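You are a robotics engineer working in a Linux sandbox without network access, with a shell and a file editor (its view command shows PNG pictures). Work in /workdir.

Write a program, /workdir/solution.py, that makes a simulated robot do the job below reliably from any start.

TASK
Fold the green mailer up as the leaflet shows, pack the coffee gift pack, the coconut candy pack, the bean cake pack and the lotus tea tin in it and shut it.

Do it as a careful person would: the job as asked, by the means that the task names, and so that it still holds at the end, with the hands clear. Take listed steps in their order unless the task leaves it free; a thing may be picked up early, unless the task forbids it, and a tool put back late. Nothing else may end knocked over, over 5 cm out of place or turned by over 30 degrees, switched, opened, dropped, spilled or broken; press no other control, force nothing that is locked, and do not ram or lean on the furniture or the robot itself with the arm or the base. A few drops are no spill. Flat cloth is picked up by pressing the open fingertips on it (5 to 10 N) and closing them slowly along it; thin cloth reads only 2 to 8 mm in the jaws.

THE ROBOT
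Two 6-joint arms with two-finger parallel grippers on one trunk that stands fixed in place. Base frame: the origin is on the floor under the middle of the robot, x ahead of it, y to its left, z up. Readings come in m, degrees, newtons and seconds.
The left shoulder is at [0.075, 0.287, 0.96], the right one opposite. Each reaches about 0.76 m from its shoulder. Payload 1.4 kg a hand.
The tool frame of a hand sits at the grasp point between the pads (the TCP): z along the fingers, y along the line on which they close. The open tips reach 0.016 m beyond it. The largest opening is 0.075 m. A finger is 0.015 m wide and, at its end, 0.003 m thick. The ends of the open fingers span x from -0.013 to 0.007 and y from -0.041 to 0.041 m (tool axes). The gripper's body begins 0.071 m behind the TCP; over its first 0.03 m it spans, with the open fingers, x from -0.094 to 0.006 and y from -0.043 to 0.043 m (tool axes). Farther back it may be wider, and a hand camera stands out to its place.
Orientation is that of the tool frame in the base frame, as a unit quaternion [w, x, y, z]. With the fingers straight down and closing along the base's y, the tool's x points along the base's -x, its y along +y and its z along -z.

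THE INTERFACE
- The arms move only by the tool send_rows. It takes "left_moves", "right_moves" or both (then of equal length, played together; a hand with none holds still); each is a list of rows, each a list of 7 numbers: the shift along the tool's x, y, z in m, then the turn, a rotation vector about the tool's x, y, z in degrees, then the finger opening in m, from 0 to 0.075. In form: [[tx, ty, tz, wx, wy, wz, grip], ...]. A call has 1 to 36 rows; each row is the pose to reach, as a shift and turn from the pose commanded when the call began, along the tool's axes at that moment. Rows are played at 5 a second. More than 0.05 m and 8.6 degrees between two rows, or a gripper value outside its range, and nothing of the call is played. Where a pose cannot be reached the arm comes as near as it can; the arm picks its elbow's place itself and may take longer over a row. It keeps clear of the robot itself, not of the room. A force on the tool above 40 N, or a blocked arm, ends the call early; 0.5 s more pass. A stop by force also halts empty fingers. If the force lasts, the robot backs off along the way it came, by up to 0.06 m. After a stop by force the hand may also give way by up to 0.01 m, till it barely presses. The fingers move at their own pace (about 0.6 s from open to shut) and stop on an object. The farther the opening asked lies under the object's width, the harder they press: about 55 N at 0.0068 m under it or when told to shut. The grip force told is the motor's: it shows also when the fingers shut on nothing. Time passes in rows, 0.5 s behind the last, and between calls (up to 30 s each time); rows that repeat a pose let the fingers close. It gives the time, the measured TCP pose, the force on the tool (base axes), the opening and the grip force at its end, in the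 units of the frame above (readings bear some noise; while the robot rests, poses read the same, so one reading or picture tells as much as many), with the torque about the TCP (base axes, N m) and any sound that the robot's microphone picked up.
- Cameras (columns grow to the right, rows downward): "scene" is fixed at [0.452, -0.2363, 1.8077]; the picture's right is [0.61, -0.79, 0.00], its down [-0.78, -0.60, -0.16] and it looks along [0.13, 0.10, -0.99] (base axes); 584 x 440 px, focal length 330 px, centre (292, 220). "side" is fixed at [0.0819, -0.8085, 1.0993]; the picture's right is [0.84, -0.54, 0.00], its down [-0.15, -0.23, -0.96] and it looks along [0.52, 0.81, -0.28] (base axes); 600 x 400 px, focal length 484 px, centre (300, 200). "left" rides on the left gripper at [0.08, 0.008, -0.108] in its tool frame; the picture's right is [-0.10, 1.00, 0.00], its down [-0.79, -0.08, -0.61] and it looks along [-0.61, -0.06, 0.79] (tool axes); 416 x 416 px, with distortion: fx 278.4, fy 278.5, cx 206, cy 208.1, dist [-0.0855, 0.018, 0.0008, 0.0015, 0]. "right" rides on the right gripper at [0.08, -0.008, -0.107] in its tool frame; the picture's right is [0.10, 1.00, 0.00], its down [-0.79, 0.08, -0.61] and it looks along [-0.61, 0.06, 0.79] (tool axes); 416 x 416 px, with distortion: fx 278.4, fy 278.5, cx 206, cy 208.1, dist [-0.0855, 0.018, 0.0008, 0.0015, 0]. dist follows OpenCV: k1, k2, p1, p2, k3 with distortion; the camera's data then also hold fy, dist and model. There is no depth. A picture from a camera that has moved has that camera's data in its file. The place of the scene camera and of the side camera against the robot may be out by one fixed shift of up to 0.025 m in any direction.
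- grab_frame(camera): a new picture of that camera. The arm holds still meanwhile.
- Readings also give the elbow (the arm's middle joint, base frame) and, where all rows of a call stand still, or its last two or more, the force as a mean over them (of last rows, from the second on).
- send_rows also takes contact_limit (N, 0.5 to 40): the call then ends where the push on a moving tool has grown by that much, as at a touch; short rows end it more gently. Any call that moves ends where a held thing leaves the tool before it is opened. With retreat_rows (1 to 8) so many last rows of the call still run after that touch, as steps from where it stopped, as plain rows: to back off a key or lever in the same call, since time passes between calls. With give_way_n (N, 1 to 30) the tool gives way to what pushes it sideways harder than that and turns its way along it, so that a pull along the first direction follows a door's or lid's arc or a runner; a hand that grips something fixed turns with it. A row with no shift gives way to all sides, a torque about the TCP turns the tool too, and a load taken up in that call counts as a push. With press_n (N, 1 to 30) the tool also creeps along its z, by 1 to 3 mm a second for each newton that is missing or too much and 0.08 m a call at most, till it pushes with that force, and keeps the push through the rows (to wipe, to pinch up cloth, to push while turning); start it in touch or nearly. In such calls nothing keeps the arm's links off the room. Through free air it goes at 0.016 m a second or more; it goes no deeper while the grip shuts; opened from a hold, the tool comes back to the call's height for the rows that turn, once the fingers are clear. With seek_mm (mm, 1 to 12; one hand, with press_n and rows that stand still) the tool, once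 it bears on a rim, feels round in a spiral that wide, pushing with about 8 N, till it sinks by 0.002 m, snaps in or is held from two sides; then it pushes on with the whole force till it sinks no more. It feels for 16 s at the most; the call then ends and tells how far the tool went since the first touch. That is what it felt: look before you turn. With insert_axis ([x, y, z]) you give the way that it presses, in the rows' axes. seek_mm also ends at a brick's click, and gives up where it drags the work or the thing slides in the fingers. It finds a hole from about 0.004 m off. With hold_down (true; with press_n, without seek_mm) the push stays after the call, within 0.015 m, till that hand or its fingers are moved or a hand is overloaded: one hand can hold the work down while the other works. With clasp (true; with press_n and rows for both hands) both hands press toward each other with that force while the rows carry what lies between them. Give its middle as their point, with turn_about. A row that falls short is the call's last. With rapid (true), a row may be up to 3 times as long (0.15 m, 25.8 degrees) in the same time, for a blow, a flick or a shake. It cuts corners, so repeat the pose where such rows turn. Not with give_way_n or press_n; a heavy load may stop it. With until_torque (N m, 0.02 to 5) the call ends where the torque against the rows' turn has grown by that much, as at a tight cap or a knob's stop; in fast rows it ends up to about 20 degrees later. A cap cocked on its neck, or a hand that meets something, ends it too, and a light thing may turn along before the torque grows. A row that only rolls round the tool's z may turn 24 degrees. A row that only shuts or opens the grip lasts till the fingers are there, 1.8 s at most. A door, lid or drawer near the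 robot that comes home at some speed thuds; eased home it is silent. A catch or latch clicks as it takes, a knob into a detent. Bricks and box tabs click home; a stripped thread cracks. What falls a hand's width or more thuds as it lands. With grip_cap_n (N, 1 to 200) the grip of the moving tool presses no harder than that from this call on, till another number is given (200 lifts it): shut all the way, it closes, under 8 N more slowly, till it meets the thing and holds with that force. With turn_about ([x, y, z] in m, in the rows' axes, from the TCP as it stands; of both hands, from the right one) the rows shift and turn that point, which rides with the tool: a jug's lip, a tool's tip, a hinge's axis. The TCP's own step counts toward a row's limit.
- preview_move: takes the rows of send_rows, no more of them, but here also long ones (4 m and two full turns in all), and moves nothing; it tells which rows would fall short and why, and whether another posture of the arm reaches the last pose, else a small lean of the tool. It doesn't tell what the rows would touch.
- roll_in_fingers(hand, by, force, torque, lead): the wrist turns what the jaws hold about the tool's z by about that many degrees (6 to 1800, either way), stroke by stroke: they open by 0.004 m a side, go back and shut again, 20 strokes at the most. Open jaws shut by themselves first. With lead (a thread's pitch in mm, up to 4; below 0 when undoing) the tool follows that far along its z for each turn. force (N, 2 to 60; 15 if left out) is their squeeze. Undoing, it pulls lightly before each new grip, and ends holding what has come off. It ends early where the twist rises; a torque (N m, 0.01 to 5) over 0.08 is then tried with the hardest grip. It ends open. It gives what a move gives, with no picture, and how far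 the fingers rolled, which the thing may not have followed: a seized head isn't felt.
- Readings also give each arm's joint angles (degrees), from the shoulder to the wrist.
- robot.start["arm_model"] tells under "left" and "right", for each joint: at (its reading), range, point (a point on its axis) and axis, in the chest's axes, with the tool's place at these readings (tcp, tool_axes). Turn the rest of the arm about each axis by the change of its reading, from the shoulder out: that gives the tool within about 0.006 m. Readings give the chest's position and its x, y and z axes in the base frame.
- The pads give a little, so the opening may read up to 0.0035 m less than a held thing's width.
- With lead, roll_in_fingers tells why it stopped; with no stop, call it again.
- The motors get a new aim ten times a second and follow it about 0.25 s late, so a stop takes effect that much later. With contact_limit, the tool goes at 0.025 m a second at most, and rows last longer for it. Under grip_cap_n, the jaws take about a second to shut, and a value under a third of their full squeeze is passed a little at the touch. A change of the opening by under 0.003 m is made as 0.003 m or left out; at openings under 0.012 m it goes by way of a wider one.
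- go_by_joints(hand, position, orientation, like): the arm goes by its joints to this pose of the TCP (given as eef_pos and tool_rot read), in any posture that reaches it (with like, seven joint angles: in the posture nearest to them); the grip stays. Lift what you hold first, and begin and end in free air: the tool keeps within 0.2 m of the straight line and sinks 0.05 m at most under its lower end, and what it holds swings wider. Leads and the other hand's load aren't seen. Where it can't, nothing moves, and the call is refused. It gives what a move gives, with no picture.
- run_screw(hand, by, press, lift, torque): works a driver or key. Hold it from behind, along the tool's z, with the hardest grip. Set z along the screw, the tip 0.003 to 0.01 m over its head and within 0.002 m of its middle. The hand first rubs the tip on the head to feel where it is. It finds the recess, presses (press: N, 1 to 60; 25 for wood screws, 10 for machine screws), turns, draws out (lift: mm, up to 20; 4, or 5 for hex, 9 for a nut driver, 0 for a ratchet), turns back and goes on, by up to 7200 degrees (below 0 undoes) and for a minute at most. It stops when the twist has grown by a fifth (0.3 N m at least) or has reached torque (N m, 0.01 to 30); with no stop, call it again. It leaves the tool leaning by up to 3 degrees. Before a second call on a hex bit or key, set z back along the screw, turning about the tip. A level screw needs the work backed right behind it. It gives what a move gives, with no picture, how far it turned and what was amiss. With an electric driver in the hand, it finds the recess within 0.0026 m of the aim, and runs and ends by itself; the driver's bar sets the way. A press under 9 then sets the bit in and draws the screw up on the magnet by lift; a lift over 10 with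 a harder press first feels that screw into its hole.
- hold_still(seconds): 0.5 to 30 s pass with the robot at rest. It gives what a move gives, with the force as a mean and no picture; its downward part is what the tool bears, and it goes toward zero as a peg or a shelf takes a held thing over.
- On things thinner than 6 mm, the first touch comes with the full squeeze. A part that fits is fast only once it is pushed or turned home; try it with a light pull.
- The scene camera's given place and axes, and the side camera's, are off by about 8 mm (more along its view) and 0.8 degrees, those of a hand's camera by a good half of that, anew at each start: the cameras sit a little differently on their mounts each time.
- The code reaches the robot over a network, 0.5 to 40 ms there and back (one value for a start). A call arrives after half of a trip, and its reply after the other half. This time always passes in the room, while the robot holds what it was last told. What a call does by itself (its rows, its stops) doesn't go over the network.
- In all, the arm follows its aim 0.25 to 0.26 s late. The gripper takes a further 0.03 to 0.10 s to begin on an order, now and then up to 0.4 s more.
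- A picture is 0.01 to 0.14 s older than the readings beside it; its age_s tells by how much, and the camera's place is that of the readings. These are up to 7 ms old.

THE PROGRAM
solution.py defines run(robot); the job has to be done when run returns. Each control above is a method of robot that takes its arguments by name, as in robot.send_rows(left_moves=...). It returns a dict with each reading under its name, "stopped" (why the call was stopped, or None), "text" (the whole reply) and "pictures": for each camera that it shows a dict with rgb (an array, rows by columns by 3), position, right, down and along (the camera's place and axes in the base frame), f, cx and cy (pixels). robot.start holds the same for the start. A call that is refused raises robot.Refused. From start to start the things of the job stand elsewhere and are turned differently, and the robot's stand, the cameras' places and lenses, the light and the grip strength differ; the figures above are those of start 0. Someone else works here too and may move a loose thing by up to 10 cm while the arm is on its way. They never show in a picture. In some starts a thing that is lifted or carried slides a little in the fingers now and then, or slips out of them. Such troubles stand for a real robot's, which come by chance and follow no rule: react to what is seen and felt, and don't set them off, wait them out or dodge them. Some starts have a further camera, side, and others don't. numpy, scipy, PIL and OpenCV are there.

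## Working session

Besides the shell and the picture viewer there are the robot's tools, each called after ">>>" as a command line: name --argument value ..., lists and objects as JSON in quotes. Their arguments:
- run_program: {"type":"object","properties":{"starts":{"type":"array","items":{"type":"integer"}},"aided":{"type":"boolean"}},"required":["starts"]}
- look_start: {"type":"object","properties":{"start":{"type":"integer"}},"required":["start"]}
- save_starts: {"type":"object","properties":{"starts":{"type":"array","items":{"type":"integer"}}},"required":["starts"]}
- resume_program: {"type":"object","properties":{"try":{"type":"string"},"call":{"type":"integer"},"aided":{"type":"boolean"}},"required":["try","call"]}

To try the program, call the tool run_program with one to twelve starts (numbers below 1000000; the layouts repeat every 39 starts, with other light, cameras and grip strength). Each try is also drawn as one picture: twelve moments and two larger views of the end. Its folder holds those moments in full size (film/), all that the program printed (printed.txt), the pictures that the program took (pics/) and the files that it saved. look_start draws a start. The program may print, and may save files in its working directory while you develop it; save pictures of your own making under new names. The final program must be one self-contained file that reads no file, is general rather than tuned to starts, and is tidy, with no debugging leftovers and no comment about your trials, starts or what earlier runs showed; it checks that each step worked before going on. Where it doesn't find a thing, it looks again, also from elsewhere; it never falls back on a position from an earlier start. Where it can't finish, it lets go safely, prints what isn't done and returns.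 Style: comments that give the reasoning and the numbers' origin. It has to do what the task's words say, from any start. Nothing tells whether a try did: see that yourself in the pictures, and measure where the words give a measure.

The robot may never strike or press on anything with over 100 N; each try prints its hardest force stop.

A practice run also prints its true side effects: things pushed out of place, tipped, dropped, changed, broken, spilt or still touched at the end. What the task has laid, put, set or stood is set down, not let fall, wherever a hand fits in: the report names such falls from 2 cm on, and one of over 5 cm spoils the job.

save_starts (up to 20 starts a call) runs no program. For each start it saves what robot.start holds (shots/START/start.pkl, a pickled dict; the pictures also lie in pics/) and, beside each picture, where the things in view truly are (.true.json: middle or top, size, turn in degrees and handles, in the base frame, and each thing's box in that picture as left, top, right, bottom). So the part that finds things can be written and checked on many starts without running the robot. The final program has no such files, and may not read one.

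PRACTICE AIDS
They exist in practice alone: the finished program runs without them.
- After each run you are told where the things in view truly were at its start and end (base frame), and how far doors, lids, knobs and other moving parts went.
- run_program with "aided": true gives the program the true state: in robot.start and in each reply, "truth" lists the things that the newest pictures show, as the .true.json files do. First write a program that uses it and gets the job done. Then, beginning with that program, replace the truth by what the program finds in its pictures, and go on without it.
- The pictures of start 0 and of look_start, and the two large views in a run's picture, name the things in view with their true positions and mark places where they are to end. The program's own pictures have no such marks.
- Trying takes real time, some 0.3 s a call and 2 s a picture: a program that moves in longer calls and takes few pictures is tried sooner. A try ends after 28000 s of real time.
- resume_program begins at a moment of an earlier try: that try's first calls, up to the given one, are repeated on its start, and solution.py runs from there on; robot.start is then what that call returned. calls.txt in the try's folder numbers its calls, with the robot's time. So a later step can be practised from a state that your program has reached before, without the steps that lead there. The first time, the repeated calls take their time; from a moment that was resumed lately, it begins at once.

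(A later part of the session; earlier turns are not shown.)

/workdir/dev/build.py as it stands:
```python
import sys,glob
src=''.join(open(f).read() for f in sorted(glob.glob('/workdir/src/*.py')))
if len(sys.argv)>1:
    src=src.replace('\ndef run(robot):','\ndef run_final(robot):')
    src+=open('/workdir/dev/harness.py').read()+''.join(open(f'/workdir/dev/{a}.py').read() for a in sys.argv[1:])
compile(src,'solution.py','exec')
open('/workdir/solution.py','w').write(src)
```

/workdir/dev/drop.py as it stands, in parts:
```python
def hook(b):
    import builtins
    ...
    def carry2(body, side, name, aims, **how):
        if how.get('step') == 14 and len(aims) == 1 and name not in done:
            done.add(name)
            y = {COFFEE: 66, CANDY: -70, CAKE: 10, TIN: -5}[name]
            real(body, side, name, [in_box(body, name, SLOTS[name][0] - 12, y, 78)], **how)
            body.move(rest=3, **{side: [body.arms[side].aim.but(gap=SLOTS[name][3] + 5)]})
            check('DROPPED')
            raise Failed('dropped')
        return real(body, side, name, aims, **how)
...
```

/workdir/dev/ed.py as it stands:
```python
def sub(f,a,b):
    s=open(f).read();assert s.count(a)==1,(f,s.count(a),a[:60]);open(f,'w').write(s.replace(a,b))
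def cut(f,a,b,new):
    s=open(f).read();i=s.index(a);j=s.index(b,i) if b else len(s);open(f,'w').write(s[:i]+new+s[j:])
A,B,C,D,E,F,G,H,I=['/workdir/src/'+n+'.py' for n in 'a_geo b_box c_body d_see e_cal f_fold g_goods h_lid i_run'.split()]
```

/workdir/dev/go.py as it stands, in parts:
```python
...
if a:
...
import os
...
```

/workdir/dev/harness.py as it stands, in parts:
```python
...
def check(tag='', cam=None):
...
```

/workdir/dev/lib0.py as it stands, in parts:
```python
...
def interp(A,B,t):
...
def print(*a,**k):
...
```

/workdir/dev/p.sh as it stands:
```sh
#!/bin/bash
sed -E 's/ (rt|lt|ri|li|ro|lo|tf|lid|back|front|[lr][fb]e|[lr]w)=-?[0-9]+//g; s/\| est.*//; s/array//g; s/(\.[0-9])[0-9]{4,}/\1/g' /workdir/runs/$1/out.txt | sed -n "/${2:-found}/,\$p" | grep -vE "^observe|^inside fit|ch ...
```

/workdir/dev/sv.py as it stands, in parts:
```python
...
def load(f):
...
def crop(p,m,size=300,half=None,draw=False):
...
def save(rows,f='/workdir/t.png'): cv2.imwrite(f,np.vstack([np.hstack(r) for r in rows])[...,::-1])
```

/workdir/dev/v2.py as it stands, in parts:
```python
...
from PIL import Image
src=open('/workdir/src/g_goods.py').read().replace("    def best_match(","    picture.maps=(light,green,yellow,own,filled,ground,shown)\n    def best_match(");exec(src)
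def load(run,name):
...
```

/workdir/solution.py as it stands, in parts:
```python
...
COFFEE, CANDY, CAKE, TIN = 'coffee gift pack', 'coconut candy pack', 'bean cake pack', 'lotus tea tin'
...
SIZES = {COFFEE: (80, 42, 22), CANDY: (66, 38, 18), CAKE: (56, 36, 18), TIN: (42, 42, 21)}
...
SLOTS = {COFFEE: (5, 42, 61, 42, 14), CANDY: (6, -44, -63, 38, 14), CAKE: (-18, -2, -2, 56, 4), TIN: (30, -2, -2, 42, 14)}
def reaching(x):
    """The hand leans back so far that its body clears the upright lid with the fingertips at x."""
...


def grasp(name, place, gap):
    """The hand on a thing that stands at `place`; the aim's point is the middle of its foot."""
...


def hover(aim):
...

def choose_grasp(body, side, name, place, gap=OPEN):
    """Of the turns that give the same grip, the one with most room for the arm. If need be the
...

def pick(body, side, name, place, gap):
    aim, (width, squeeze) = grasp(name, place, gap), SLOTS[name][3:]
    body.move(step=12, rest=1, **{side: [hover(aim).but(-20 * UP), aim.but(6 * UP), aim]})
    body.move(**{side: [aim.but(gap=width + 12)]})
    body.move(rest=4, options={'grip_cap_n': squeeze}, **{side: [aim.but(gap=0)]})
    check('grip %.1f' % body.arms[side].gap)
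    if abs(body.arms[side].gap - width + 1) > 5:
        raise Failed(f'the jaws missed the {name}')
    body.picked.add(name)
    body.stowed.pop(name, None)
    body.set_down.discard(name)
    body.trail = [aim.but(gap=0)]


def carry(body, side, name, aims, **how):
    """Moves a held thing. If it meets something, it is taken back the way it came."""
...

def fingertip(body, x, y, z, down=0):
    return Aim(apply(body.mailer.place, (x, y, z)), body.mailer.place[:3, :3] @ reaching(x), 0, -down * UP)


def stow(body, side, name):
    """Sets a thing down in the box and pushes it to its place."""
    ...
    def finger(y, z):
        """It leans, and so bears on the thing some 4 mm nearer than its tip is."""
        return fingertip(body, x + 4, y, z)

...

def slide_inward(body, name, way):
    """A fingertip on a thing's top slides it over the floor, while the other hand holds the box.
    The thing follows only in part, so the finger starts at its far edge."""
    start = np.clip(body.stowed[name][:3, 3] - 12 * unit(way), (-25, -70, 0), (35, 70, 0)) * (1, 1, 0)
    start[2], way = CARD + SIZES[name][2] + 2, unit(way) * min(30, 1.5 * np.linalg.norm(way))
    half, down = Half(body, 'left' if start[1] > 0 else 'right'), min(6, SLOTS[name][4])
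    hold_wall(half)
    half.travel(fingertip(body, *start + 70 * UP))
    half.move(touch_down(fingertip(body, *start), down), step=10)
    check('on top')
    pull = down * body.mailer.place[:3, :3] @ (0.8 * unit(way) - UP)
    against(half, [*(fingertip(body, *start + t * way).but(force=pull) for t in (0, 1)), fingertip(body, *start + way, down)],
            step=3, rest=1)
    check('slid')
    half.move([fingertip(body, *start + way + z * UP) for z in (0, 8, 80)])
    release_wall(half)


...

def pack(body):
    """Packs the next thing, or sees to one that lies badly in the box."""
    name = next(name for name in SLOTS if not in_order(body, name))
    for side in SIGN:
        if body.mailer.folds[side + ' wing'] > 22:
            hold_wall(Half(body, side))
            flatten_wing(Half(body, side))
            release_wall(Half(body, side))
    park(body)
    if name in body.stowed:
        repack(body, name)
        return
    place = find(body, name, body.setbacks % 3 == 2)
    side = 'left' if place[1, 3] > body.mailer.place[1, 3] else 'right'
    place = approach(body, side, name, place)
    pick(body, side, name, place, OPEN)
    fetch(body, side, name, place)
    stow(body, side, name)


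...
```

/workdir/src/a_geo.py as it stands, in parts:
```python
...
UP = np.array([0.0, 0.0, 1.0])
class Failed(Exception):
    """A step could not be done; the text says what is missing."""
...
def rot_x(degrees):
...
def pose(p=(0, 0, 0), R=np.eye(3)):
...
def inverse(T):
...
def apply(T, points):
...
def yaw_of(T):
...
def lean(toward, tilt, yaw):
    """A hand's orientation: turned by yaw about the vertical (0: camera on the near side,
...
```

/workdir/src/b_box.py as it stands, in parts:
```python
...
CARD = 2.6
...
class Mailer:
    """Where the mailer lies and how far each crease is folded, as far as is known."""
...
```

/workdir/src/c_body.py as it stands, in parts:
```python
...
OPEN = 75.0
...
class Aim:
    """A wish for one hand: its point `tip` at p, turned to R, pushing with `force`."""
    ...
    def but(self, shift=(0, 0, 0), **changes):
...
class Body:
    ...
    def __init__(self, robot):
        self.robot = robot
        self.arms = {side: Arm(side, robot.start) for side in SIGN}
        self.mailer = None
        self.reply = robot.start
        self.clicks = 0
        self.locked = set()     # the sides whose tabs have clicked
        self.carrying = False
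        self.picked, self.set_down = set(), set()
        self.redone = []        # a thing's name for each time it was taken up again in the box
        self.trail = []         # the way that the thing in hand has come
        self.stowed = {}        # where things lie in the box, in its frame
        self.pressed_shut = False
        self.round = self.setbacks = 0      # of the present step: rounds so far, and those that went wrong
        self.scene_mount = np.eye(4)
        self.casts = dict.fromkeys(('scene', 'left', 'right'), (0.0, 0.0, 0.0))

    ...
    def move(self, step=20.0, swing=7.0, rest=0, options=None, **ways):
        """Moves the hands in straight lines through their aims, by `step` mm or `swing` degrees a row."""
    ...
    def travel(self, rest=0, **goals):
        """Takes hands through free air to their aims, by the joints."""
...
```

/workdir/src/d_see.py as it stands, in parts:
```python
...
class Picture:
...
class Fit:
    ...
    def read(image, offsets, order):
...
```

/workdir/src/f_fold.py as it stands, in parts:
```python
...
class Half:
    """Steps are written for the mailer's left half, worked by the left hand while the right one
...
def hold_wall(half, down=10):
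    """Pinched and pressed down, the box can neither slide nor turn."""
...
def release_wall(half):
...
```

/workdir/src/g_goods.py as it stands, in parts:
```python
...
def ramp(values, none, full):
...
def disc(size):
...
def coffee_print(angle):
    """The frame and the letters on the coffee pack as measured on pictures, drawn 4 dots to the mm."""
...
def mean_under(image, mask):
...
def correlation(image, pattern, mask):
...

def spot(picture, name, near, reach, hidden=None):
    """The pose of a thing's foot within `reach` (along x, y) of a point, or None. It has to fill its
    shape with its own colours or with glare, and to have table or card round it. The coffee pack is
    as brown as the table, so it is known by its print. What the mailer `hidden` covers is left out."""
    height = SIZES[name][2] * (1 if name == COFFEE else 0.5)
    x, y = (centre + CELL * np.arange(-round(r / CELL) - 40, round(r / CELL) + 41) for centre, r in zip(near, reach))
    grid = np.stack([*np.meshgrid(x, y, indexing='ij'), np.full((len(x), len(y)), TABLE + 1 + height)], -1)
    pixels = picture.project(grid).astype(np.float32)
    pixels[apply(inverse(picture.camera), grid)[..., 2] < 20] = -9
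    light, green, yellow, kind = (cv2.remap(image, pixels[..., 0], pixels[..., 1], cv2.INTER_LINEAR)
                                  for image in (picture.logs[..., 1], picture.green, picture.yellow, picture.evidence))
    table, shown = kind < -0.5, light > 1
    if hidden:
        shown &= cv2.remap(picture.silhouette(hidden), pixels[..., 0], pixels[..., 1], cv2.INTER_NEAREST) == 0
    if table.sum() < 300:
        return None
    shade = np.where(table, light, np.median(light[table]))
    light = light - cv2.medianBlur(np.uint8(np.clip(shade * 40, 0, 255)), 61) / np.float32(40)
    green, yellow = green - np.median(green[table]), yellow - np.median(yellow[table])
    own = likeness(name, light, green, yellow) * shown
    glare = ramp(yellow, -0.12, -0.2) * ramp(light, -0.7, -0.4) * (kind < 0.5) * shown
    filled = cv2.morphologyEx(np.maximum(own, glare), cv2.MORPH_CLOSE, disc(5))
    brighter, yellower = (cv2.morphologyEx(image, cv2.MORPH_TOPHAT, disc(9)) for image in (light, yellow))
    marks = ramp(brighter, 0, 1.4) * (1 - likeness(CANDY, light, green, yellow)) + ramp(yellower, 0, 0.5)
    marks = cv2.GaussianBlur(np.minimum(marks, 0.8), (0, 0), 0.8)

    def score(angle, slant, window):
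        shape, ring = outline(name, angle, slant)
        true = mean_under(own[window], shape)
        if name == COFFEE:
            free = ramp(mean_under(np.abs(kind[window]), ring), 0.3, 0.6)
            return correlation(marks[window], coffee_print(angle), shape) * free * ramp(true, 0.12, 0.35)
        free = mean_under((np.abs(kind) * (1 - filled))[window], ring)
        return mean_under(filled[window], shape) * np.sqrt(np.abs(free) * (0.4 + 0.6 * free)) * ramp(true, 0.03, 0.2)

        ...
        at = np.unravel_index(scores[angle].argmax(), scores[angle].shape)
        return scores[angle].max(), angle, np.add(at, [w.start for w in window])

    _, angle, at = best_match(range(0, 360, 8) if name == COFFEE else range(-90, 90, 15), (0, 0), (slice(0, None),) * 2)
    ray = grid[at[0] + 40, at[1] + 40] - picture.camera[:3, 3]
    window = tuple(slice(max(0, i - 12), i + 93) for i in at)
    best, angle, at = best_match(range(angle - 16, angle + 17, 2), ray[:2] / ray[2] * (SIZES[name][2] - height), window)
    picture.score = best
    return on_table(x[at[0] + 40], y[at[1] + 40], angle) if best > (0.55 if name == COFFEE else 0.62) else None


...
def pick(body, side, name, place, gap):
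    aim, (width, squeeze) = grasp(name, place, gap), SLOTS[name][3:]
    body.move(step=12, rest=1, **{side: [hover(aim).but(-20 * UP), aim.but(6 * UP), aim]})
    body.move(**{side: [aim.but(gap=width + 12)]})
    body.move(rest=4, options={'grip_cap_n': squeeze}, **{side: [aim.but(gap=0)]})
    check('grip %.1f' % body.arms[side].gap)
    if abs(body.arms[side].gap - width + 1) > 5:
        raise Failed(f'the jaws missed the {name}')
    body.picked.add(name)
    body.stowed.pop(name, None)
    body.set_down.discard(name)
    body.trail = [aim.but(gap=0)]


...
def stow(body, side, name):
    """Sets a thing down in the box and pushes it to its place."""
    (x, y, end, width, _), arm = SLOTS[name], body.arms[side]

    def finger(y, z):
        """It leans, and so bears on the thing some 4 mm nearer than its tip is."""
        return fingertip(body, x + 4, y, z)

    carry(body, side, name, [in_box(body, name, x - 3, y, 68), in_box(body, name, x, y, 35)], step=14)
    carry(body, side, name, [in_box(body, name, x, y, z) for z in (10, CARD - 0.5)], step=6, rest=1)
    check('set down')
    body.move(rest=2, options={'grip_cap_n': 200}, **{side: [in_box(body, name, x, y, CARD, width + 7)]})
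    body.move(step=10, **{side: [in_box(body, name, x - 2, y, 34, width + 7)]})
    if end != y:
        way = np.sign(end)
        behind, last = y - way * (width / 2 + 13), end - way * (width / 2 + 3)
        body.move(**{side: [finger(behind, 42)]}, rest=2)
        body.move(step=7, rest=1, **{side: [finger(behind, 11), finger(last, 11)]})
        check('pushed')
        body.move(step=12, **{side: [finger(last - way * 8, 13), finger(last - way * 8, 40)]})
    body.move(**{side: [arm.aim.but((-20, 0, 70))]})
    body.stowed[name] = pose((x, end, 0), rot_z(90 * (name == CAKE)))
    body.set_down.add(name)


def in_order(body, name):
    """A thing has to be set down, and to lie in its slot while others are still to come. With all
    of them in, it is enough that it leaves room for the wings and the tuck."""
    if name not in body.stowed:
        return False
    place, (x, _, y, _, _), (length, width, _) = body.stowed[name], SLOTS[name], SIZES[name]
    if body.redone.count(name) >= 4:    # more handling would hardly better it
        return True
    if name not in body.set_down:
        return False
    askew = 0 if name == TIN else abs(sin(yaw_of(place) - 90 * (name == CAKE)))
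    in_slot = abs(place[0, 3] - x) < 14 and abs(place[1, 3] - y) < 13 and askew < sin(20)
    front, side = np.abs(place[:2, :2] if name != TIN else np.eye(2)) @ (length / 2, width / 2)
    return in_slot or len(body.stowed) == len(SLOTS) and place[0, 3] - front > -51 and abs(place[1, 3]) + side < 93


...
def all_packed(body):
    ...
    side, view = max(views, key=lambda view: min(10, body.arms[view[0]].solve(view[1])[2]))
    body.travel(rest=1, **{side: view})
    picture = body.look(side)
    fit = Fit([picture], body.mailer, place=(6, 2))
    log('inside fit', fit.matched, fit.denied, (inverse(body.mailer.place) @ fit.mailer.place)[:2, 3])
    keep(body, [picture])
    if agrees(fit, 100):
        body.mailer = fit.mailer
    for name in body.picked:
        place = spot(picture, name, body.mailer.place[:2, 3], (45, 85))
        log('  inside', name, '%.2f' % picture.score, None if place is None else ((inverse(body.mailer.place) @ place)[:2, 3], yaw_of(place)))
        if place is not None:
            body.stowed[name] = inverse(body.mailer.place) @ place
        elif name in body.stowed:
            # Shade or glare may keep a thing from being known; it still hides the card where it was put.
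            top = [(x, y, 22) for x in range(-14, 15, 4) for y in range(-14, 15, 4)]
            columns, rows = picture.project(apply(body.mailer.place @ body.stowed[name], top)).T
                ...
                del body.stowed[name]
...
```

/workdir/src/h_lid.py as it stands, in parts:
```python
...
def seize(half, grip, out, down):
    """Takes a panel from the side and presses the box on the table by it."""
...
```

```bash
cd /workdir && python3 - <<'E'
exec(open('/workdir/dev/ed.py').read())
cut(G,"def slide_inward(body","def pack(body)",'''def hook_inward(body, name, across):
    """Shut fingers slide down beside a side wall and push a thing toward the middle, while the other
    hand holds the box. `across` is half the thing's span along the box."""
    x, y = body.stowed[name][:2, 3]
    half = Half(body, 'left' if y > 0 else 'right')
    on_top = any(abs(y - place[1, 3]) < 35 for other, place in body.stowed.items() if other != name and other in (COFFEE, CANDY))
    x, z, outside = np.clip(x + 4, -20, 35), 30 if on_top else 11, min(abs(y) + across + 10, 90)

    def finger(y, z, outward=0):
        return half.aim((x, y, z), rot_x(np.interp(y, (65, 85), (0, 20))) @ reaching(x), 0, (0, outward, 0))

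    last = across + min(30, abs(SLOTS[name][1]) + 10)
    hold_wall(half)
    half.travel(finger(outside - 10, 95))
    half.move([finger(outside - 6, 50), finger(outside, 36)], step=10)
    half.move([finger(outside, z)], step=3, rest=1)
    check('hook')
    half.move([finger(last, z)], step=4, rest=1)
    check('slid')
    half.move([finger(last + 5, z + 5), finger(last, 95)])
    release_wall(half)


def repack(body, name):
    """Sets a thing down anew that lies badly in the box. The jaws fit round it only away from the side walls."""
    place, (length, width, _), gap = body.stowed[name], SIZES[name], SLOTS[name][3] + 14
    body.redone.append(name)
    if abs(place[1, 3]) > min(abs(SLOTS[name][1]) + 22, 74 - gap / 2):
        hook_inward(body, name, width / 2 if name == TIN else np.abs(place[1, :2]) @ (length / 2, width / 2))
        return
    side = 'left' if body.mailer.place[1, 3] > 0 else 'right'
    grip = choose_grasp(body, side, name, body.mailer.place @ place @ pose(CARD * UP), gap)
    aim = grasp(name, grip, gap)
    body.travel(**{side: hover(aim).but(30 * UP)})
    body.move(rest=1, **{side: [aim.but(40 * UP)]})
    if not body.move(step=5, options={'contact_limit': 6}, **{side: [aim.but(4 * UP)]}):
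        raise Failed(f'the jaws do not get round the {name}')
    seize(body, side, name, aim)
    carry(body, side, name, [aim.but((-3, 0, 45), gap=0)], step=12)
    stow(body, side, name)


''')
cut(G,"def pick(body","    body.move(rest=4, options={'grip_cap_n': squeeze}",'''def seize(body, side, name, aim):
    width, squeeze = SLOTS[name][3:]
    body.move(**{side: [aim.but(gap=width + 12)]})
''')
sub(G,"""    pick(body, side, name, place, OPEN)
""","""    aim = grasp(name, place, OPEN)
    body.move(step=12, rest=1, **{side: [hover(aim).but(-20 * UP), aim.but(6 * UP), aim]})
    seize(body, side, name, aim)
""")
sub(G,'''def fingertip(body, x, y, z, down=0):
    return Aim(apply(body.mailer.place, (x, y, z)), body.mailer.place[:3, :3] @ reaching(x), 0, -down * UP)


''','')
sub(G,"        return fingertip(body, x + 4, y, z)","        return Aim(apply(body.mailer.place, (x + 4, y, z)), body.mailer.place[:3, :3] @ reaching(x + 4), 0)")
sub('/workdir/dev/drop.py',"{COFFEE: 66, CANDY: -70, CAKE: 10, TIN: -5}","{COFFEE: 45, CANDY: -62, CAKE: 55, TIN: -5}")
E
grep -n "def lean" -A8 src/a_geo.py; HOOK=drop python3 dev/go.py 084_start36 3 LAST=4; python3 - <<'E'
exec(open('/workdir/src/a_geo.py').read())
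print(rot_x(20)@lean(0,31,0)[:,2])
E
```

```text
107:def lean(toward, tilt, yaw):
108-    """A hand's orientation: turned by yaw about the vertical (0: camera on the near side,
109-    jaws closing along y), then the fingertips swung by tilt toward the azimuth given."""
110-    return rot_z(toward) @ rot_y(-tilt) @ rot_z(yaw - toward) @ rot_y(180)
111-
112-
113-# ---------------------------------------------------------------- the arms
114-# Both arms are the same chain (figures from robot.start["arm_model"]): a vertical axis, three
115-# parallel ones, a wrist that swings sideways, and a roll. Angles here are in radians and have
resume 084_start36 call 255
[ 0.51503807  0.29316848 -0.80547379]
```

>>> resume_program --try "084_start36" --call 255 --aided true

```text
start 36: the program ran to its end; ended at 417 s after 5 calls; force stops 0; side effects: none; picture: runs/088_start36/film.png
truly, at the start (base frame, m): green mailer middle [0.478, -0.119, 0.721], turned -112.0 degrees; coffee gift pack middle [0.41, 0.221, 0.731], turned -78.0 degrees; green mailer inside top [0.482, -0.12, 0.723], turned -112.0 degrees; coconut candy pack middle [0.41, -0.427, 0.729], turned -94.0 degrees; bean cake pack middle [0.559, 0.215, 0.729], turned -79.0 degrees; lotus tea tin middle [0.535, -0.43, 0.73], turned -38.0 degrees; green mailer right inner wall middle [0.404, -0.3, 0.721], turned to 0.0 degrees (shut 90.0, open 0.0); green mailer right wall top middle [0.416, -0.271, 0.721], turned to 0.0 degrees (shut 90.0, open 0.0); green mailer right outer wall middle [0.428, -0.241, 0.721], turned to -0.0 degrees (shut 90.0, open 0.0); green mailer right back ear middle [0.509, -0.266, 0.721], turned to 0.0 degrees (shut 90.0, open 0.0); green mailer right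 front ear middle [0.353, -0.202, 0.721], turned to -0.0 degrees (shut 90.0, open 0.0); green mailer right lid wing middle [0.593, -0.288, 0.721], turned to 0.0 degrees (shut 90.0, open 0.0); green mailer left front ear middle [0.448, 0.029, 0.721], turned to -0.0 degrees (shut 90.0, open 0.0); green mailer back wall middle [0.558, -0.151, 0.721], turned to -0.0 degrees (shut 90.0, open 0.0); green mailer front wall middle [0.4, -0.086, 0.721], turned to 0.0 degrees (shut 90.0, open 0.0); green mailer lid middle [0.635, -0.183, 0.721], turned to -0.0 degrees (shut 90.0, open 0.0)
truly, at the end (base frame, m): green mailer middle [0.39, -0.112, 0.721], turned -87.0 degrees; coffee gift pack middle [0.41, 0.221, 0.731], turned -78.0 degrees; green mailer inside top [0.394, -0.112, 0.723], turned -87.0 degrees; coconut candy pack middle [0.41, -0.427, 0.729], turned -94.0 degrees; bean cake pack middle [0.559, 0.215, 0.729], turned -79.0 degrees; lotus tea tin middle [0.535, -0.43, 0.73], turned -38.0 degrees; green mailer left outer wall middle [0.385, -0.009, 0.751], turned to 89.6 degrees (shut 90.0, open 0.0); green mailer left wall top middle [0.385, -0.012, 0.78], turned to 81.1 degrees (shut 90.0, open 0.0); green mailer left inner wall middle [0.386, -0.016, 0.752], turned to 98.1 degrees (shut 90.0, open 0.0); green mailer left lid wing middle [0.445, 0.004, 0.835], turned to -1.7 degrees (shut 90.0, open 0.0); green mailer back wall middle [0.447, -0.109, 0.751], turned to 89.1 degrees (shut 90.0, open 0.0); green mailer right lid wing middle [0.454, -0.222, 0.835], turned to 0.1 degrees (shut 90.0, open 0.0); green mailer right wall top middle [0.395, -0.212, 0.78], turned to 80.8 degrees (shut 90.0, open 0.0); green mailer front wall middle [0.333, -0.115,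 0.75], turned to 89.0 degrees (shut 90.0, open 0.0); green mailer lid middle [0.449, -0.109, 0.834], turned to -1.0 degrees (shut 90.0, open 0.0); green mailer right outer wall middle [0.395, -0.215, 0.751], turned to 89.6 degrees (shut 90.0, open 0.0)
truly, parts that move: green mailer right inner wall turns from 90 (shut) to 0 (open) degrees: 0 at the start, 0 to 98.4 on the way, 98.4 at the end; green mailer right wall top turns from 90 (shut) to 0 (open) degrees: 0 at the start, 0 to 80.8 on the way, 80.8 at the end; green mailer right outer wall turns from 90 (shut) to 0 (open) degrees: -0 at the start, -0 to 89.6 on the way, 89.6 at the end; green mailer right back ear turns from 90 (shut) to 0 (open) degrees: 0 at the start, 0 to 0 on the way, 0 at the end; green mailer right front ear turns from 90 (shut) to 0 (open) degrees: -0 at the start, -0 to -0 on the way, -0 at the end; green mailer right lid wing turns from 90 (shut) to 0 (open) degrees: 0 at the start, 0 to 0.1 on the way, 0.1 at the end; green mailer left front ear turns from 90 (shut) to 0 (open) degrees: -0 at the start, -0 to -0 on the way, -0 at the end; green mailer back wall turns from 90 (shut) to 0 (open) degrees: -0 at the start, -0 to 89.1 on the way, 89.1 at the end
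```

```bash
cd /workdir && dev/p.sh 088_start36 found 200 170 | grep -vE "inside|^seen|^found| packed" | head -44
```

```text
Traceback (most recent call last):
  File "solution.py", line 2209, in run
    try: experiment(spy)
         ~~~~~~~~~~^^^^^
  File "solution.py", line 2284, in experiment
    achieve(b,*step);G['show goods']=i>=4
    ~~~~~~~^^^^^^^^^
  File "solution.py", line 2131, in achieve
    work(body)
    ~~~~^^^^^^
  File "solution.py", line 1785, in pack
    seize(body, side, name, aim)
    ~~~~~^^^^^^^^^^^^^^^^^^^^^^^
  File "solution.py", line 1893, in seize
    half.travel(grip.but(half.body.mailer.place[:3, 1] * out * half.s, gap=50))
                ^^^^^^^^
AttributeError: 'str' object has no attribute 'but'

end: calls 260 pics 2 clock 416.9 real 18
```

```bash
cd /workdir && sed -i 's/\bseize(body, side, name, aim)/pick(body, side, name, aim)/' src/g_goods.py && cat src/*.py | grep -oE "^(def|class) \w+|^[A-Z_]+ =" | sort | uniq -d; HOOK=drop python3 dev/go.py 084_start36 3 LAST=4
```

```text
resume 084_start36 call 255
```

>>> resume_program --try "084_start36" --call 255 --aided true

```text
start 36: the program ran to its end; ended at 1264 s after 511 calls; force stops 0; side effects: gift coffee was dropped, not set down; gift candy was dropped, not set down; gift tea was dropped, not set down; coffee gift pack was let fall 7 cm into its place; coconut candy pack was let fall 7 cm into its place; bean cake pack was let fall 4 cm into its place; picture: runs/089_start36/film.png
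truly, at the start (base frame, m): green mailer middle [0.478, -0.119, 0.721], turned -112.0 degrees; coffee gift pack middle [0.41, 0.221, 0.731], turned -78.0 degrees; green mailer inside top [0.482, -0.12, 0.723], turned -112.0 degrees; coconut candy pack middle [0.41, -0.427, 0.729], turned -94.0 degrees; bean cake pack middle [0.559, 0.215, 0.729], turned -79.0 degrees; lotus tea tin middle [0.535, -0.43, 0.73], turned -38.0 degrees; green mailer right inner wall middle [0.404, -0.3, 0.721], turned to 0.0 degrees (shut 90.0, open 0.0); green mailer right wall top middle [0.416, -0.271, 0.721], turned to 0.0 degrees (shut 90.0, open 0.0); green mailer right outer wall middle [0.428, -0.241, 0.721], turned to -0.0 degrees (shut 90.0, open 0.0); green mailer right back ear middle [0.509, -0.266, 0.721], turned to 0.0 degrees (shut 90.0, open 0.0); green mailer right front ear middle [0.353, -0.202, 0.721], turned to -0.0 degrees (shut 90.0, open 0.0); green mailer right lid wing middle [0.593, -0.288, 0.721], turned to 0.0 degrees (shut 90.0, open 0.0); green mailer left front ear middle [0.448, 0.029, 0.721], turned to -0.0 degrees (shut 90.0, open 0.0); green mailer back wall middle [0.558, -0.151, 0.721], turned to -0.0 degrees (shut 90.0, open 0.0); green mailer front wall middle [0.4, -0.086, 0.721], turned to 0.0 degrees (shut 90.0, open 0.0); green mailer lid middle [0.635, -0.183, 0.721], turned to -0.0 degrees (shut 90.0, open 0.0)
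truly, at the end (base frame, m): green mailer middle [0.383, -0.108, 0.721], turned -87.0 degrees; coffee gift pack middle [0.388, -0.051, 0.734], turned -2.0 degrees; green mailer inside top [0.387, -0.108, 0.723], turned -87.0 degrees; coconut candy pack middle [0.396, -0.17, 0.732], turned 10.0 degrees; bean cake pack middle [0.354, -0.1, 0.732], turned -92.0 degrees; lotus tea tin middle [0.394, -0.116, 0.733], turned -35.0 degrees; green mailer tuck flap middle [0.443, -0.105, 0.915], turned to -0.9 degrees (shut 90.0, open 0.0); green mailer left lid wing middle [0.435, 0.008, 0.835], turned to -1.6 degrees (shut 90.0, open 0.0); green mailer lid middle [0.441, -0.105, 0.834], turned to -0.7 degrees (shut 90.0, open 0.0); green mailer left wall top middle [0.378, -0.008, 0.78], turned to 81.2 degrees (shut 90.0, open 0.0); green mailer left inner wall middle [0.378, -0.012, 0.752], turned to 98.0 degrees (shut 90.0, open 0.0); green mailer left outer wall middle [0.377, -0.005, 0.751], turned to 89.6 degrees (shut 90.0, open 0.0); green mailer front wall middle [0.327, -0.112, 0.75], turned to 89.2 degrees (shut 90.0, open 0.0); green mailer back wall middle [0.44, -0.105, 0.751], turned to 89.5 degrees (shut 90.0, open 0.0); green mailer right lid wing middle [0.448, -0.218, 0.835], turned to 0.1 degrees (shut 90.0, open 0.0); green mailer right wall top middle [0.389, -0.208, 0.78], turned to 82.8 degrees (shut 90.0, open 0.0)
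truly, parts that move: green mailer right inner wall turns from 90 (shut) to 0 (open) degrees: 0 at the start, 0 to 98.4 on the way, 96.4 at the end; green mailer right wall top turns from 90 (shut) to 0 (open) degrees: 0 at the start, 0 to 82.8 on the way, 82.8 at the end; green mailer right outer wall turns from 90 (shut) to 0 (open) degrees: -0 at the start, -0 to 89.6 on the way, 89.6 at the end; green mailer right back ear turns from 90 (shut) to 0 (open) degrees: 0 at the start, 0 to 89.5 on the way, 89.5 at the end; green mailer right front ear turns from 90 (shut) to 0 (open) degrees: -0 at the start, -0 to 89.5 on the way, 89.5 at the end; green mailer right lid wing turns from 90 (shut) to 0 (open) degrees: 0 at the start, 0 to 0.1 on the way, 0.1 at the end; green mailer left front ear turns from 90 (shut) to 0 (open) degrees: -0 at the start, -0 to -0 on the way, -0 at the end; green mailer back wall turns from 90 (shut) to 0 (open) degrees: -0 at the start, -0 to 89.5 on the way, 89.5 at the end
Setback: dropped.
Setback: dropped.
Setback: dropped.
Setback: the jaws do not get round the bean cake pack.
Setback: the jaws do not get round the bean cake pack.
Setback: dropped.
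Setback: the lotus tea tin is not to be seen.
Setback: the lotus tea tin is not to be seen.
Setback: the lotus tea tin is not to be seen.
Setback: the lotus tea tin is not to be seen.
Setback: the lotus tea tin is not to be seen.
Setback: the lotus tea tin is not to be seen.
Setback: the lotus tea tin is not to be seen.
Setback: the lotus tea tin is not to be seen.
```

```bash
cd /workdir && dev/p.sh 089_start36 found 200 170 | grep -vE "inside|^seen|^found| packed" | head -44
```

```text
263  420s grip 41.8 | | box(390 -112 0 y3 t0) 
269  433s DROPPED | l[-7 46 76] | coff(-5 48 14 y-2 t0) box(390 -112 0 y3 t0) 
SETBACK dropped
290  474s hook | l[-4 82 10] r[-59 -54  38] | coff(-5 49 14 y-2 t0) box(389 -112 1 y3 t0) 
292  477s slid | l[-3 55 10] r[-59 -54  38] | coff(-3 29 14 y4 t0) box(389 -112 1 y3 t0) 
308  511s grip 41.5 | r[-5 27  0] | coff(-3 25 14 y5 t0) box(389 -111 0 y3 t0) 
312  516s set down | r[ 1 40  0] | coff(4 39 14 y1 t0) box(389 -111 0 y3 t0) 
317  522s pushed | r[10 34 11] | coff(7 58 14 y-6 t0) box(389 -111 0 y3 t0) 
332  551s grip 37.7 | r[   2 -319   -2] | coff(7 58 14 y-6 t0) box(389 -111 0 y3 t0) 
338  564s DROPPED | r[ -7 -62  77] | coff(7 58 14 y-6 t0) coco(-11 -63 12 y2 t0) box(389 -111 0 y3 t0) 
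SETBACK dropped
359  603s hook | l[-57  56  38] r[ -8 -89  11] | coff(7 58 14 y-5 t0) coco(-10 -63 12 y2 t0) box(388 -111 1 y3 t0) 
361  606s slid | l[-57  56  38] r[ -8 -52  11] | coff(7 58 14 y-5 t0) coco(-9 -32 12 y-4 t0) box(388 -111 1 y3 t0) 
377  640s grip 37.5 | r[-10 -32   1] | coff(8 57 14 y-5 t0) coco(-9 -35 12 y-5 t0) box(388 -111 0 y3 t0) 
381  645s set down | r[  3 -45   1] | coff(8 57 14 y-5 t0) coco(5 -47 12 y1 t0) box(388 -111 0 y3 t0) 
386  652s pushed | r[ 11 -38  12] | coff(8 57 14 y-5 t0) coco(9 -63 12 y7 t0) box(388 -111 0 y3 t0) 
405  687s grip 55.8 | | coff(8 57 14 y-5 t0) coco(9 -63 12 y7 t0) box(388 -111 0 y3 t0) 
410  696s DROPPED | l[-29  55  78] | coff(8 57 14 y-5 t0) coco(9 -63 12 y7 t0) bean(-35 55 34 y-90 t17) box(388 -111 0 y3 t0) 
SETBACK dropped
431  737s hook | l[-17  75  47] r[-56 -54  39] | coff(7 58 14 y-5 t0) coco(10 -62 12 y7 t0) bean(-36 55 34 y-86 t0) box(387 -111 0 y3 t0) 
433  740s slid | l[-13  48  47] r[-56 -54  39] | coff(8 57 14 y-5 t1) coco(10 -62 12 y7 t0) bean(-29 33 34 y-87 t1) box(387 -111 0 y3 t0) 
451  779s hook | l[-19  69  30] r[-58 -53  37] | coff(8 56 14 y-6 t0) coco(8 -63 12 y6 t0) bean(-28 26 27 y-89 t35) box(384 -110 1 y4 t0) 
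453  782s slid | l[-20  40  29] r[-58 -53  37] | coff(9 57 14 y-6 t0) coco(9 -63 12 y6 t0) bean(-28 10 12 y84 t0) box(383 -110 1 y4 t0) 
SETBACK the jaws do not get round the bean cake pack
SETBACK the jaws do not get round the bean cake pack
519  898s grip 40.8 | | coff(8 57 14 y-5 t0) coco(10 -63 12 y7 t0) bean(-29 10 12 y85 t0) box(383 -108 0 y3 t0) 
524  907s DROPPED | r[18 -6 77] | coff(8 57 14 y-5 t0) coco(10 -63 12 y7 t0) bean(-29 10 12 y85 t0) lotu(11 -9 13 y-38 t0) box(383 -108 0 y3 t0) 
SETBACK dropped
SETBACK the lotus tea tin is not to be seen
SETBACK the lotus tea tin is not to be seen
SETBACK the lotus tea tin is not to be seen
SETBACK the lotus tea tin is not to be seen
SETBACK the lotus tea tin is not to be seen
SETBACK the lotus tea tin is not to be seen
SETBACK the lotus tea tin is not to be seen
SETBACK the lotus tea tin is not to be seen
Traceback (most recent call last):
  File "solution.py", line 2209, in run
    try: experiment(spy)
         ~~~~~~~~~~^^^^^
  File "solution.py", line 2284, in experiment
    achieve(b,*step);G['show goods']=i>=4
    ~~~~~~~^^^^^^^^^
  File "solution.py", line 2139, in achieve
```

```bash
cd /workdir && cat dev/sv.py | head -30 && cat > dev/s3.py <<'E'
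import sys,glob,pickle
exec(open('/workdir/dev/sv.py').read())
for f in sorted(glob.glob('/workdir/runs/084_*/survey_*.pkl')+glob.glob('/workdir/runs/089_*/survey_*.pkl')[:9]):
    S=pickle.load(open(f,'rb'))
    if len(S['pics'])!=1: continue
    print(f.split('runs/')[1], end=' ')
    print(list(S.keys())[:0],end='')
    break
E
python3 dev/s3.py
```

```text
import sys,glob,pickle,numpy as np,cv2
src=''.join(open(f).read() for f in sorted(glob.glob('/workdir/src/*.py')))
exec(src)
np.set_printoptions(precision=1,suppress=True,linewidth=170)
def log(*a):print(*a)
def load(f):
    S=pickle.load(open(f,'rb'))
    P=[Picture(d,d['camera'],S['casts'][c],d['slack']) for d,c in zip(S['pics'],('scene','left','right'))]
    return S,P
def surveys(run): return sorted(glob.glob(f'/workdir/runs/{run}/survey_*.pkl'))
def crop(p,m,size=300,half=None,draw=False):
    c=p.project(apply(m.place,(0,0,50)));r=half or int(175*p.focal[0]/np.linalg.norm(p.camera[:3,3]-m.place[:3,3]))
    k=size/(2*r);M=np.float32([[k,0,size/2-k*c[0]],[0,k,size/2-k*c[1]]])
    im=cv2.warpAffine(p.rgb,M,(size,size),flags=cv2.INTER_CUBIC)
    if draw:
        for n,fr in m.frames().items():
            o=p.project(apply(fr,OUTLINES[n]));o=o@M[:,:2].T+M[:,2];cv2.polylines(im,[np.int32(o*8)],True,(255,0,255),1,cv2.LINE_AA,3)
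    return im
def save(rows,f='/workdir/t.png'): cv2.imwrite(f,np.vstack([np.hstack(r) for r in rows])[...,::-1])
084_start14/survey_395.pkl []
```

```bash
cd /workdir && cat > dev/s3.py <<'E'
exec(open('/workdir/dev/sv.py').read())
import re
_s=open('/workdir/src/g_goods.py').read().replace("if best > (0.55 if name == COFFEE else 0.62) else None","");exec(_s)
ims=[]
for f in sorted(glob.glob('/workdir/runs/084_*/survey_*.pkl')+sorted(glob.glob('/workdir/runs/089_*/survey_*.pkl'))[7:12]):
    S=pickle.load(open(f,'rb'))
    if len(S['pics'])!=1: continue
    d=S['pics'][0];side='left' if (inverse(S['place'])@d['camera'])[1,3]>0 else 'right'
    p=Picture(d,d['camera'],S['casts'][side],d['slack']);m=Mailer(S['place'],S['folds'])
    out=[]
    for n in SIZES:
        q=spot(p,n,S['place'][:2,3],(45,85));q=inverse(S['place'])@q
        out.append('%s %.2f(%3.0f %3.0f)'%(n[:4],p.score,*q[:2,3]))
    print(f.split('runs/')[1][:11],f[-7:-4],*out)
    if len(ims)<40: ims.append(crop(p,m,300,110))
save([[ims[i] for i in (3,7,8,12)],[ims[i] for i in (17,22,-2,-1)]])
E
python3 dev/s3.py
```

```text
084_start14 395 coff 0.86( 12  56) coco 0.00(-44 -84) bean 0.01(  2  52) lotu 0.05( 36  52)
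084_start14 421 coff 0.86( 10  56) coco 0.75(  4 -66) bean 0.03(  0  52) lotu 0.03( 36  50)
084_start14 443 coff 0.86(  8  56) coco 0.70(  4 -68) bean 0.82(-20  -2) lotu 0.65(-20  -2)
084_start14 465 coff 0.86( 10  56) coco 0.65(  4 -68) bean 0.67(-20  -2) lotu 0.52(-18  -2)
084_start17 288 coff 0.86(  7  56) coco 0.00(-46 -83) bean 0.10( -3  50) lotu 0.02( 35  49)
084_start17 315 coff 0.86(  8  60) coco 0.69(  8 -70) bean 0.16( -4  54) lotu 0.00( 34  57)
084_start17 335 coff 0.84(  6  60) coco 0.69(  4 -70) bean 0.12( -4  54) lotu 0.00( 32  53)
084_start17 357 coff 0.84(  6  60) coco 0.62(  6 -70) bean 0.82(-22  -1) lotu 0.34(-22 -13)
084_start17 379 coff 0.83(  6  60) coco 0.61(  6 -72) bean 0.79(-22  -1) lotu 0.62( 30  -5)
084_start20 316 coff 0.85(  9  58) coco 0.00(-45 -84) bean 0.10( -9  60) lotu 0.00( 31  58)
084_start20 361 coff 0.82(  9  56) coco 0.61(  3 -68) bean 0.10(-11  58) lotu 0.00(  8  30)
084_start20 383 coff 0.84(  9  58) coco 0.56(  5 -70) bean 0.81(-20  -2) lotu 0.24(-20 -12)
084_start20 401 coff 0.81(  7  56) coco 0.56(  0 -72) bean 0.80(-24  -1) lotu 0.14(-24 -13)
084_start20 423 coff 0.85(  7  58) coco 0.54(  3 -76) bean 0.65(-22  -2) lotu 0.55( 22  -8)
084_start27 320 coff 0.83(  5  62) coco -0.00(-45 -84) bean 0.00(-36  32) lotu 0.00(-45 -84)
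084_start27 347 coff 0.85(  8  60) coco 0.72(  6 -66) bean 0.00(-46 -83) lotu 0.00(-46 -83)
084_start27 369 coff 0.85(  6  60) coco 0.65(  4 -68) bean 0.82(-24  -1) lotu 0.30(-22 -13)
084_start27 391 coff 0.89(  8  60) coco 0.56(  4 -74) bean 0.70(-24  -3) lotu 0.54( 24  -9)
084_start27 407 coff 0.77(  5  64) coco 0.79( 20 -61) bean 0.79(-22   2) lotu 0.77( 25   3)
084_start29 273 coff 0.22(-42  85) coco -0.00(-46 -83) bean 0.00(-46 -83) lotu 0.00(-46 -83)
084_start36 281 coff 0.83(  5  58) coco 0.04(-44 -11) bean 0.16(-15  58) lotu 0.01( 33  53)
084_start36 308 coff 0.87(  8  58) coco 0.89( -0 -66) bean 0.15(-13  42) lotu 0.01( 10 -62)
084_start36 330 coff 0.85(  6  58) coco 0.73( -0 -68) bean 0.78(-22  -1) lotu 0.14(-22 -13)
084_start36 352 coff 0.85(  6  60) coco 0.68( -0 -68) bean 0.66(-22  -1) lotu 0.43( 22  -5)
089_start36 441 coff 0.80(  6  56) coco 0.90(  7 -62) bean 0.74(-31  29) lotu 0.00(  8  50)
089_start36 461 coff 0.87(  5  58) coco 0.89(  5 -62) bean 0.82(-32  11) lotu 0.00(-12 -82)
089_start36 477 coff 0.85(  9  58) coco 0.86(  9 -63) bean 0.82(-29  14) lotu 0.00(-48 -82)
089_start36 493 coff 0.89(  9  58) coco 0.87(  9 -64) bean 0.83(-28  11) lotu 0.00(-48 -82)
089_start36 535 coff 0.87(  8  56) coco 0.79(  7 -62) bean 0.68(-28  11) lotu 0.41(-16   3)
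```

View /workdir/t.png

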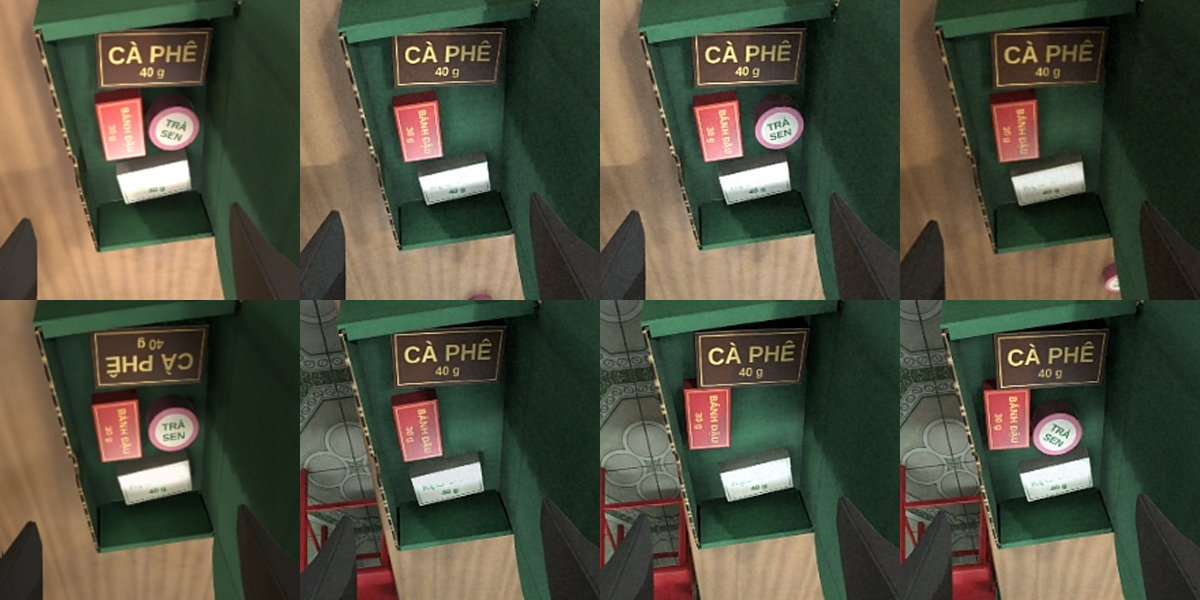

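```bash
cd /workdir && python3 - <<'E'
exec(open('/workdir/dev/ed.py').read())
sub(G,"def spot(picture, name, near, reach, hidden=None):","def spot(picture, name, near, reach, hidden=None, packed=None):")
sub(G,'''so it is known by its print. What the mailer `hidden` covers is left out."""
    height = SIZES[name][2] * (1 if name == COFFEE else 0.5)
''','''so it is known by its print. What the mailer `hidden` covers is left out.
    For a look into the box, `packed` has the poses of the other things there; only tops show in its shade."""
    height = SIZES[name][2] * (1 if name == COFFEE or packed is not None else 0.5)
''')
sub(G,"""    filled = cv2.morphologyEx(np.maximum(own, glare), cv2.MORPH_CLOSE, disc(5))
""","""    filled = cv2.morphologyEx(np.maximum(own, glare), cv2.MORPH_CLOSE, disc(5))
    ground = np.abs(kind) * (1 if name == COFFEE else 1 - filled)
    for other, place in (packed or {}).items():
        taken = (np.abs(apply(inverse(place), grid)[..., :2]) < np.divide(SIZES[other][:2], 2) + 3).all(axis=-1)
        ground[taken], filled[taken] = 1, 0.6 * filled[taken]
""")
sub(G,"""        true = mean_under(own[window], shape)
        if name == COFFEE:
            free = ramp(mean_under(np.abs(kind[window]), ring), 0.3, 0.6)
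            return correlation(marks[window], coffee_print(angle), shape) * free * ramp(true, 0.12, 0.35)
        free = mean_under((np.abs(kind) * (1 - filled))[window], ring)
""","""        true, free = mean_under(own[window], shape), mean_under(ground[window], ring)
        if name == COFFEE:
            return correlation(marks[window], coffee_print(angle), shape) * ramp(free, 0.3, 0.6) * ramp(true, 0.12, 0.35)
""")
sub(G,"""    for name in body.picked:
        place = spot(picture, name, body.mailer.place[:2, 3], (45, 85))
""","""    for name in filter(body.picked.__contains__, SLOTS):
        others = {other: body.mailer.place @ place for other, place in body.stowed.items() if other != name}
        place = spot(picture, name, body.mailer.place[:2, 3], (45, 85), packed=others)
""")
sub(G,"    body.set_down.discard(name)\n","")
sub(G,"    body.set_down.add(name)\n","")
sub(G,"    if name not in body.set_down:\n        return False\n","")
sub(G,'''A thing has to be set down, and to lie in its slot while others are still to come. With all
    of them in, it is enough that it leaves room for the wings and the tuck.''','''A thing has to lie in its slot while others are still to come. With all of them in, it is
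    enough that it leaves room for the wings and the tuck.''')
sub(C,"        self.picked, self.set_down = set(), set()\n","        self.picked = set()     # the things that have been in the jaws\n")
E
cat > dev/s3.py <<'E'
exec(open('/workdir/dev/sv.py').read())
_s=open('/workdir/src/g_goods.py').read().replace("if best > (0.55 if name == COFFEE else 0.62) else None","");exec(_s)
for run in sorted(glob.glob('/workdir/runs/084_*'))+['/workdir/runs/089_start36']:
  st={}
  for f in sorted(glob.glob(run+'/survey_*.pkl'))[:12 if '089' in run else 99]:
    S=pickle.load(open(f,'rb'))
    if len(S['pics'])!=1: continue
    d=S['pics'][0];side='left' if (inverse(S['place'])@d['camera'])[1,3]>0 else 'right'
    p=Picture(d,d['camera'],S['casts'][side],d['slack']);out=[]
    for n in SIZES:
        q=spot(p,n,S['place'][:2,3],(45,85),packed={k:S['place']@v for k,v in st.items() if k!=n});q=inverse(S['place'])@q
        if p.score>0.6: st[n]=q
        out.append('%s %.2f'%(n[:4],p.score)+('(%3.0f %3.0f %3.0f)'%(*q[:2,3],yaw_of(q)) if p.score>.3 else ''))
    print(f.split('runs/')[1][:11],f[-7:-4],*out)
E
python3 dev/s3.py
```

```text
084_start14 395 coff 0.86( 12  56  -6) coco 0.00 bean 0.01 lotu 0.04
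084_start14 421 coff 0.86( 10  56  -6) coco 0.73(  4 -60   8) bean 0.03 lotu 0.02
084_start14 443 coff 0.86(  8  56  -8) coco 0.76(  4 -62   8) bean 0.87(-20   6 -88) lotu 0.49(-20   4  -0)
084_start14 465 coff 0.86( 10  56  -6) coco 0.75(  4 -62   6) bean 0.71(-20   4 -88) lotu 0.64( 22   2  -0)
084_start17 288 coff 0.86(  7  56  -7) coco 0.00 bean 0.09 lotu 0.02
084_start17 315 coff 0.86(  8  60  -8) coco 0.67(  6 -60  15) bean 0.16 lotu 0.00
084_start17 335 coff 0.84(  6  60  -6) coco 0.69(  2 -60  15) bean 0.11 lotu 0.00
084_start17 357 coff 0.84(  6  60  -8) coco 0.66(  4 -60  17) bean 0.86(-22   5 -90) lotu 0.33(-20  -9  -2)
084_start17 379 coff 0.83(  6  60  -8) coco 0.65(  4 -64   6) bean 0.83(-22   7 -90) lotu 0.58( 28   1  -2)
084_start20 316 coff 0.85(  9  58  -7) coco 0.00 bean 0.09 lotu 0.00
084_start20 361 coff 0.82(  9  56  -7) coco 0.62(  1 -56  10) bean 0.09 lotu 0.00
084_start20 383 coff 0.84(  9  58  -7) coco 0.59(  3 -58  16) bean 0.87(-20   4 -95) lotu 0.28
084_start20 401 coff 0.81(  7  56  -7) coco 0.59( -1 -58  16) bean 0.90(-24   3 -95) lotu 0.18
084_start20 423 coff 0.87(  7  58  -7) coco 0.57(  1 -58  -1) bean 0.72(-22   4 -95) lotu 0.68( 20  -6  -1)
084_start27 320 coff 0.83(  5  62 175) coco 0.00 bean 0.00 lotu 0.00
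084_start27 347 coff 0.85(  8  60 174) coco 0.75(  4 -60   7) bean 0.00 lotu 0.00
084_start27 369 coff 0.85(  6  60 174) coco 0.72(  4 -60   9) bean 0.84(-24   7 -92) lotu 0.32(-22 -11  -2)
084_start27 391 coff 0.89(  8  60 174) coco 0.58(  4 -64   9) bean 0.72(-22   7 -94) lotu 0.60( 20   1  -2)
084_start27 407 coff 0.77(  5  64 176) coco 0.78( 18 -61  18) bean 0.81(-22   1 -91) lotu 0.80( 22  -1 -12)
084_start29 273 coff 0.22 coco 0.00 bean 0.00 lotu -0.00
084_start36 281 coff 0.83(  5  58  -5) coco 0.05 bean 0.14 lotu 0.01
084_start36 308 coff 0.87(  8  58  -6) coco 0.81(  0 -60   7) bean 0.14 lotu 0.05
084_start36 330 coff 0.85(  6  58  -6) coco 0.72( -2 -62  11) bean 0.86(-22   7 -88) lotu 0.14
084_start36 352 coff 0.85(  6  60  -6) coco 0.78(  0 -62   4) bean 0.72(-22   7 -88) lotu 0.53( 20  -1  -2)
089_start36 280 coff 0.87( -7  46  -1) coco 0.05 bean 0.09 lotu 0.04
089_start36 300 coff 0.81( -5  28   4) coco 0.07 bean 0.02 lotu 0.12
089_start36 323 coff 0.86(  6  58  -6) coco 0.07 bean 0.14 lotu 0.00
089_start36 349 coff 0.87(  6  56  -6) coco 0.81(-12 -60   2) bean 0.13 lotu 0.00
089_start36 369 coff 0.85(  6  56  -6) coco 0.85(-11 -28  -6) bean 0.12 lotu 0.00
089_start36 392 coff 0.83(  6  58  -6) coco 0.83(  8 -56   7) bean 0.12 lotu 0.12
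089_start36 421 coff 0.70(  8  56  -4) coco 0.83(  8 -58   7) bean 0.75(-36  46 -94) lotu 0.00
089_start36 441 coff 0.80(  6  56  -4) coco 0.81(  6 -56   7) bean 0.75(-33  29 -86) lotu 0.00
089_start36 461 coff 0.87(  5  58  -5) coco 0.83(  5 -56   6) bean 0.89(-31  13 -95) lotu 0.05
089_start36 477 coff 0.85(  9  58  -5) coco 0.82(  7 -56   6) bean 0.88(-29  16 -97) lotu 0.00
089_start36 493 coff 0.89(  9  58  -5) coco 0.82(  7 -56   6) bean 0.88(-29  13 -99) lotu 0.00
089_start36 535 coff 0.87(  8  56  -6) coco 0.78(  7 -60   6) bean 0.74(-27  13 -94) lotu 0.53(  8  -0  -2)
```

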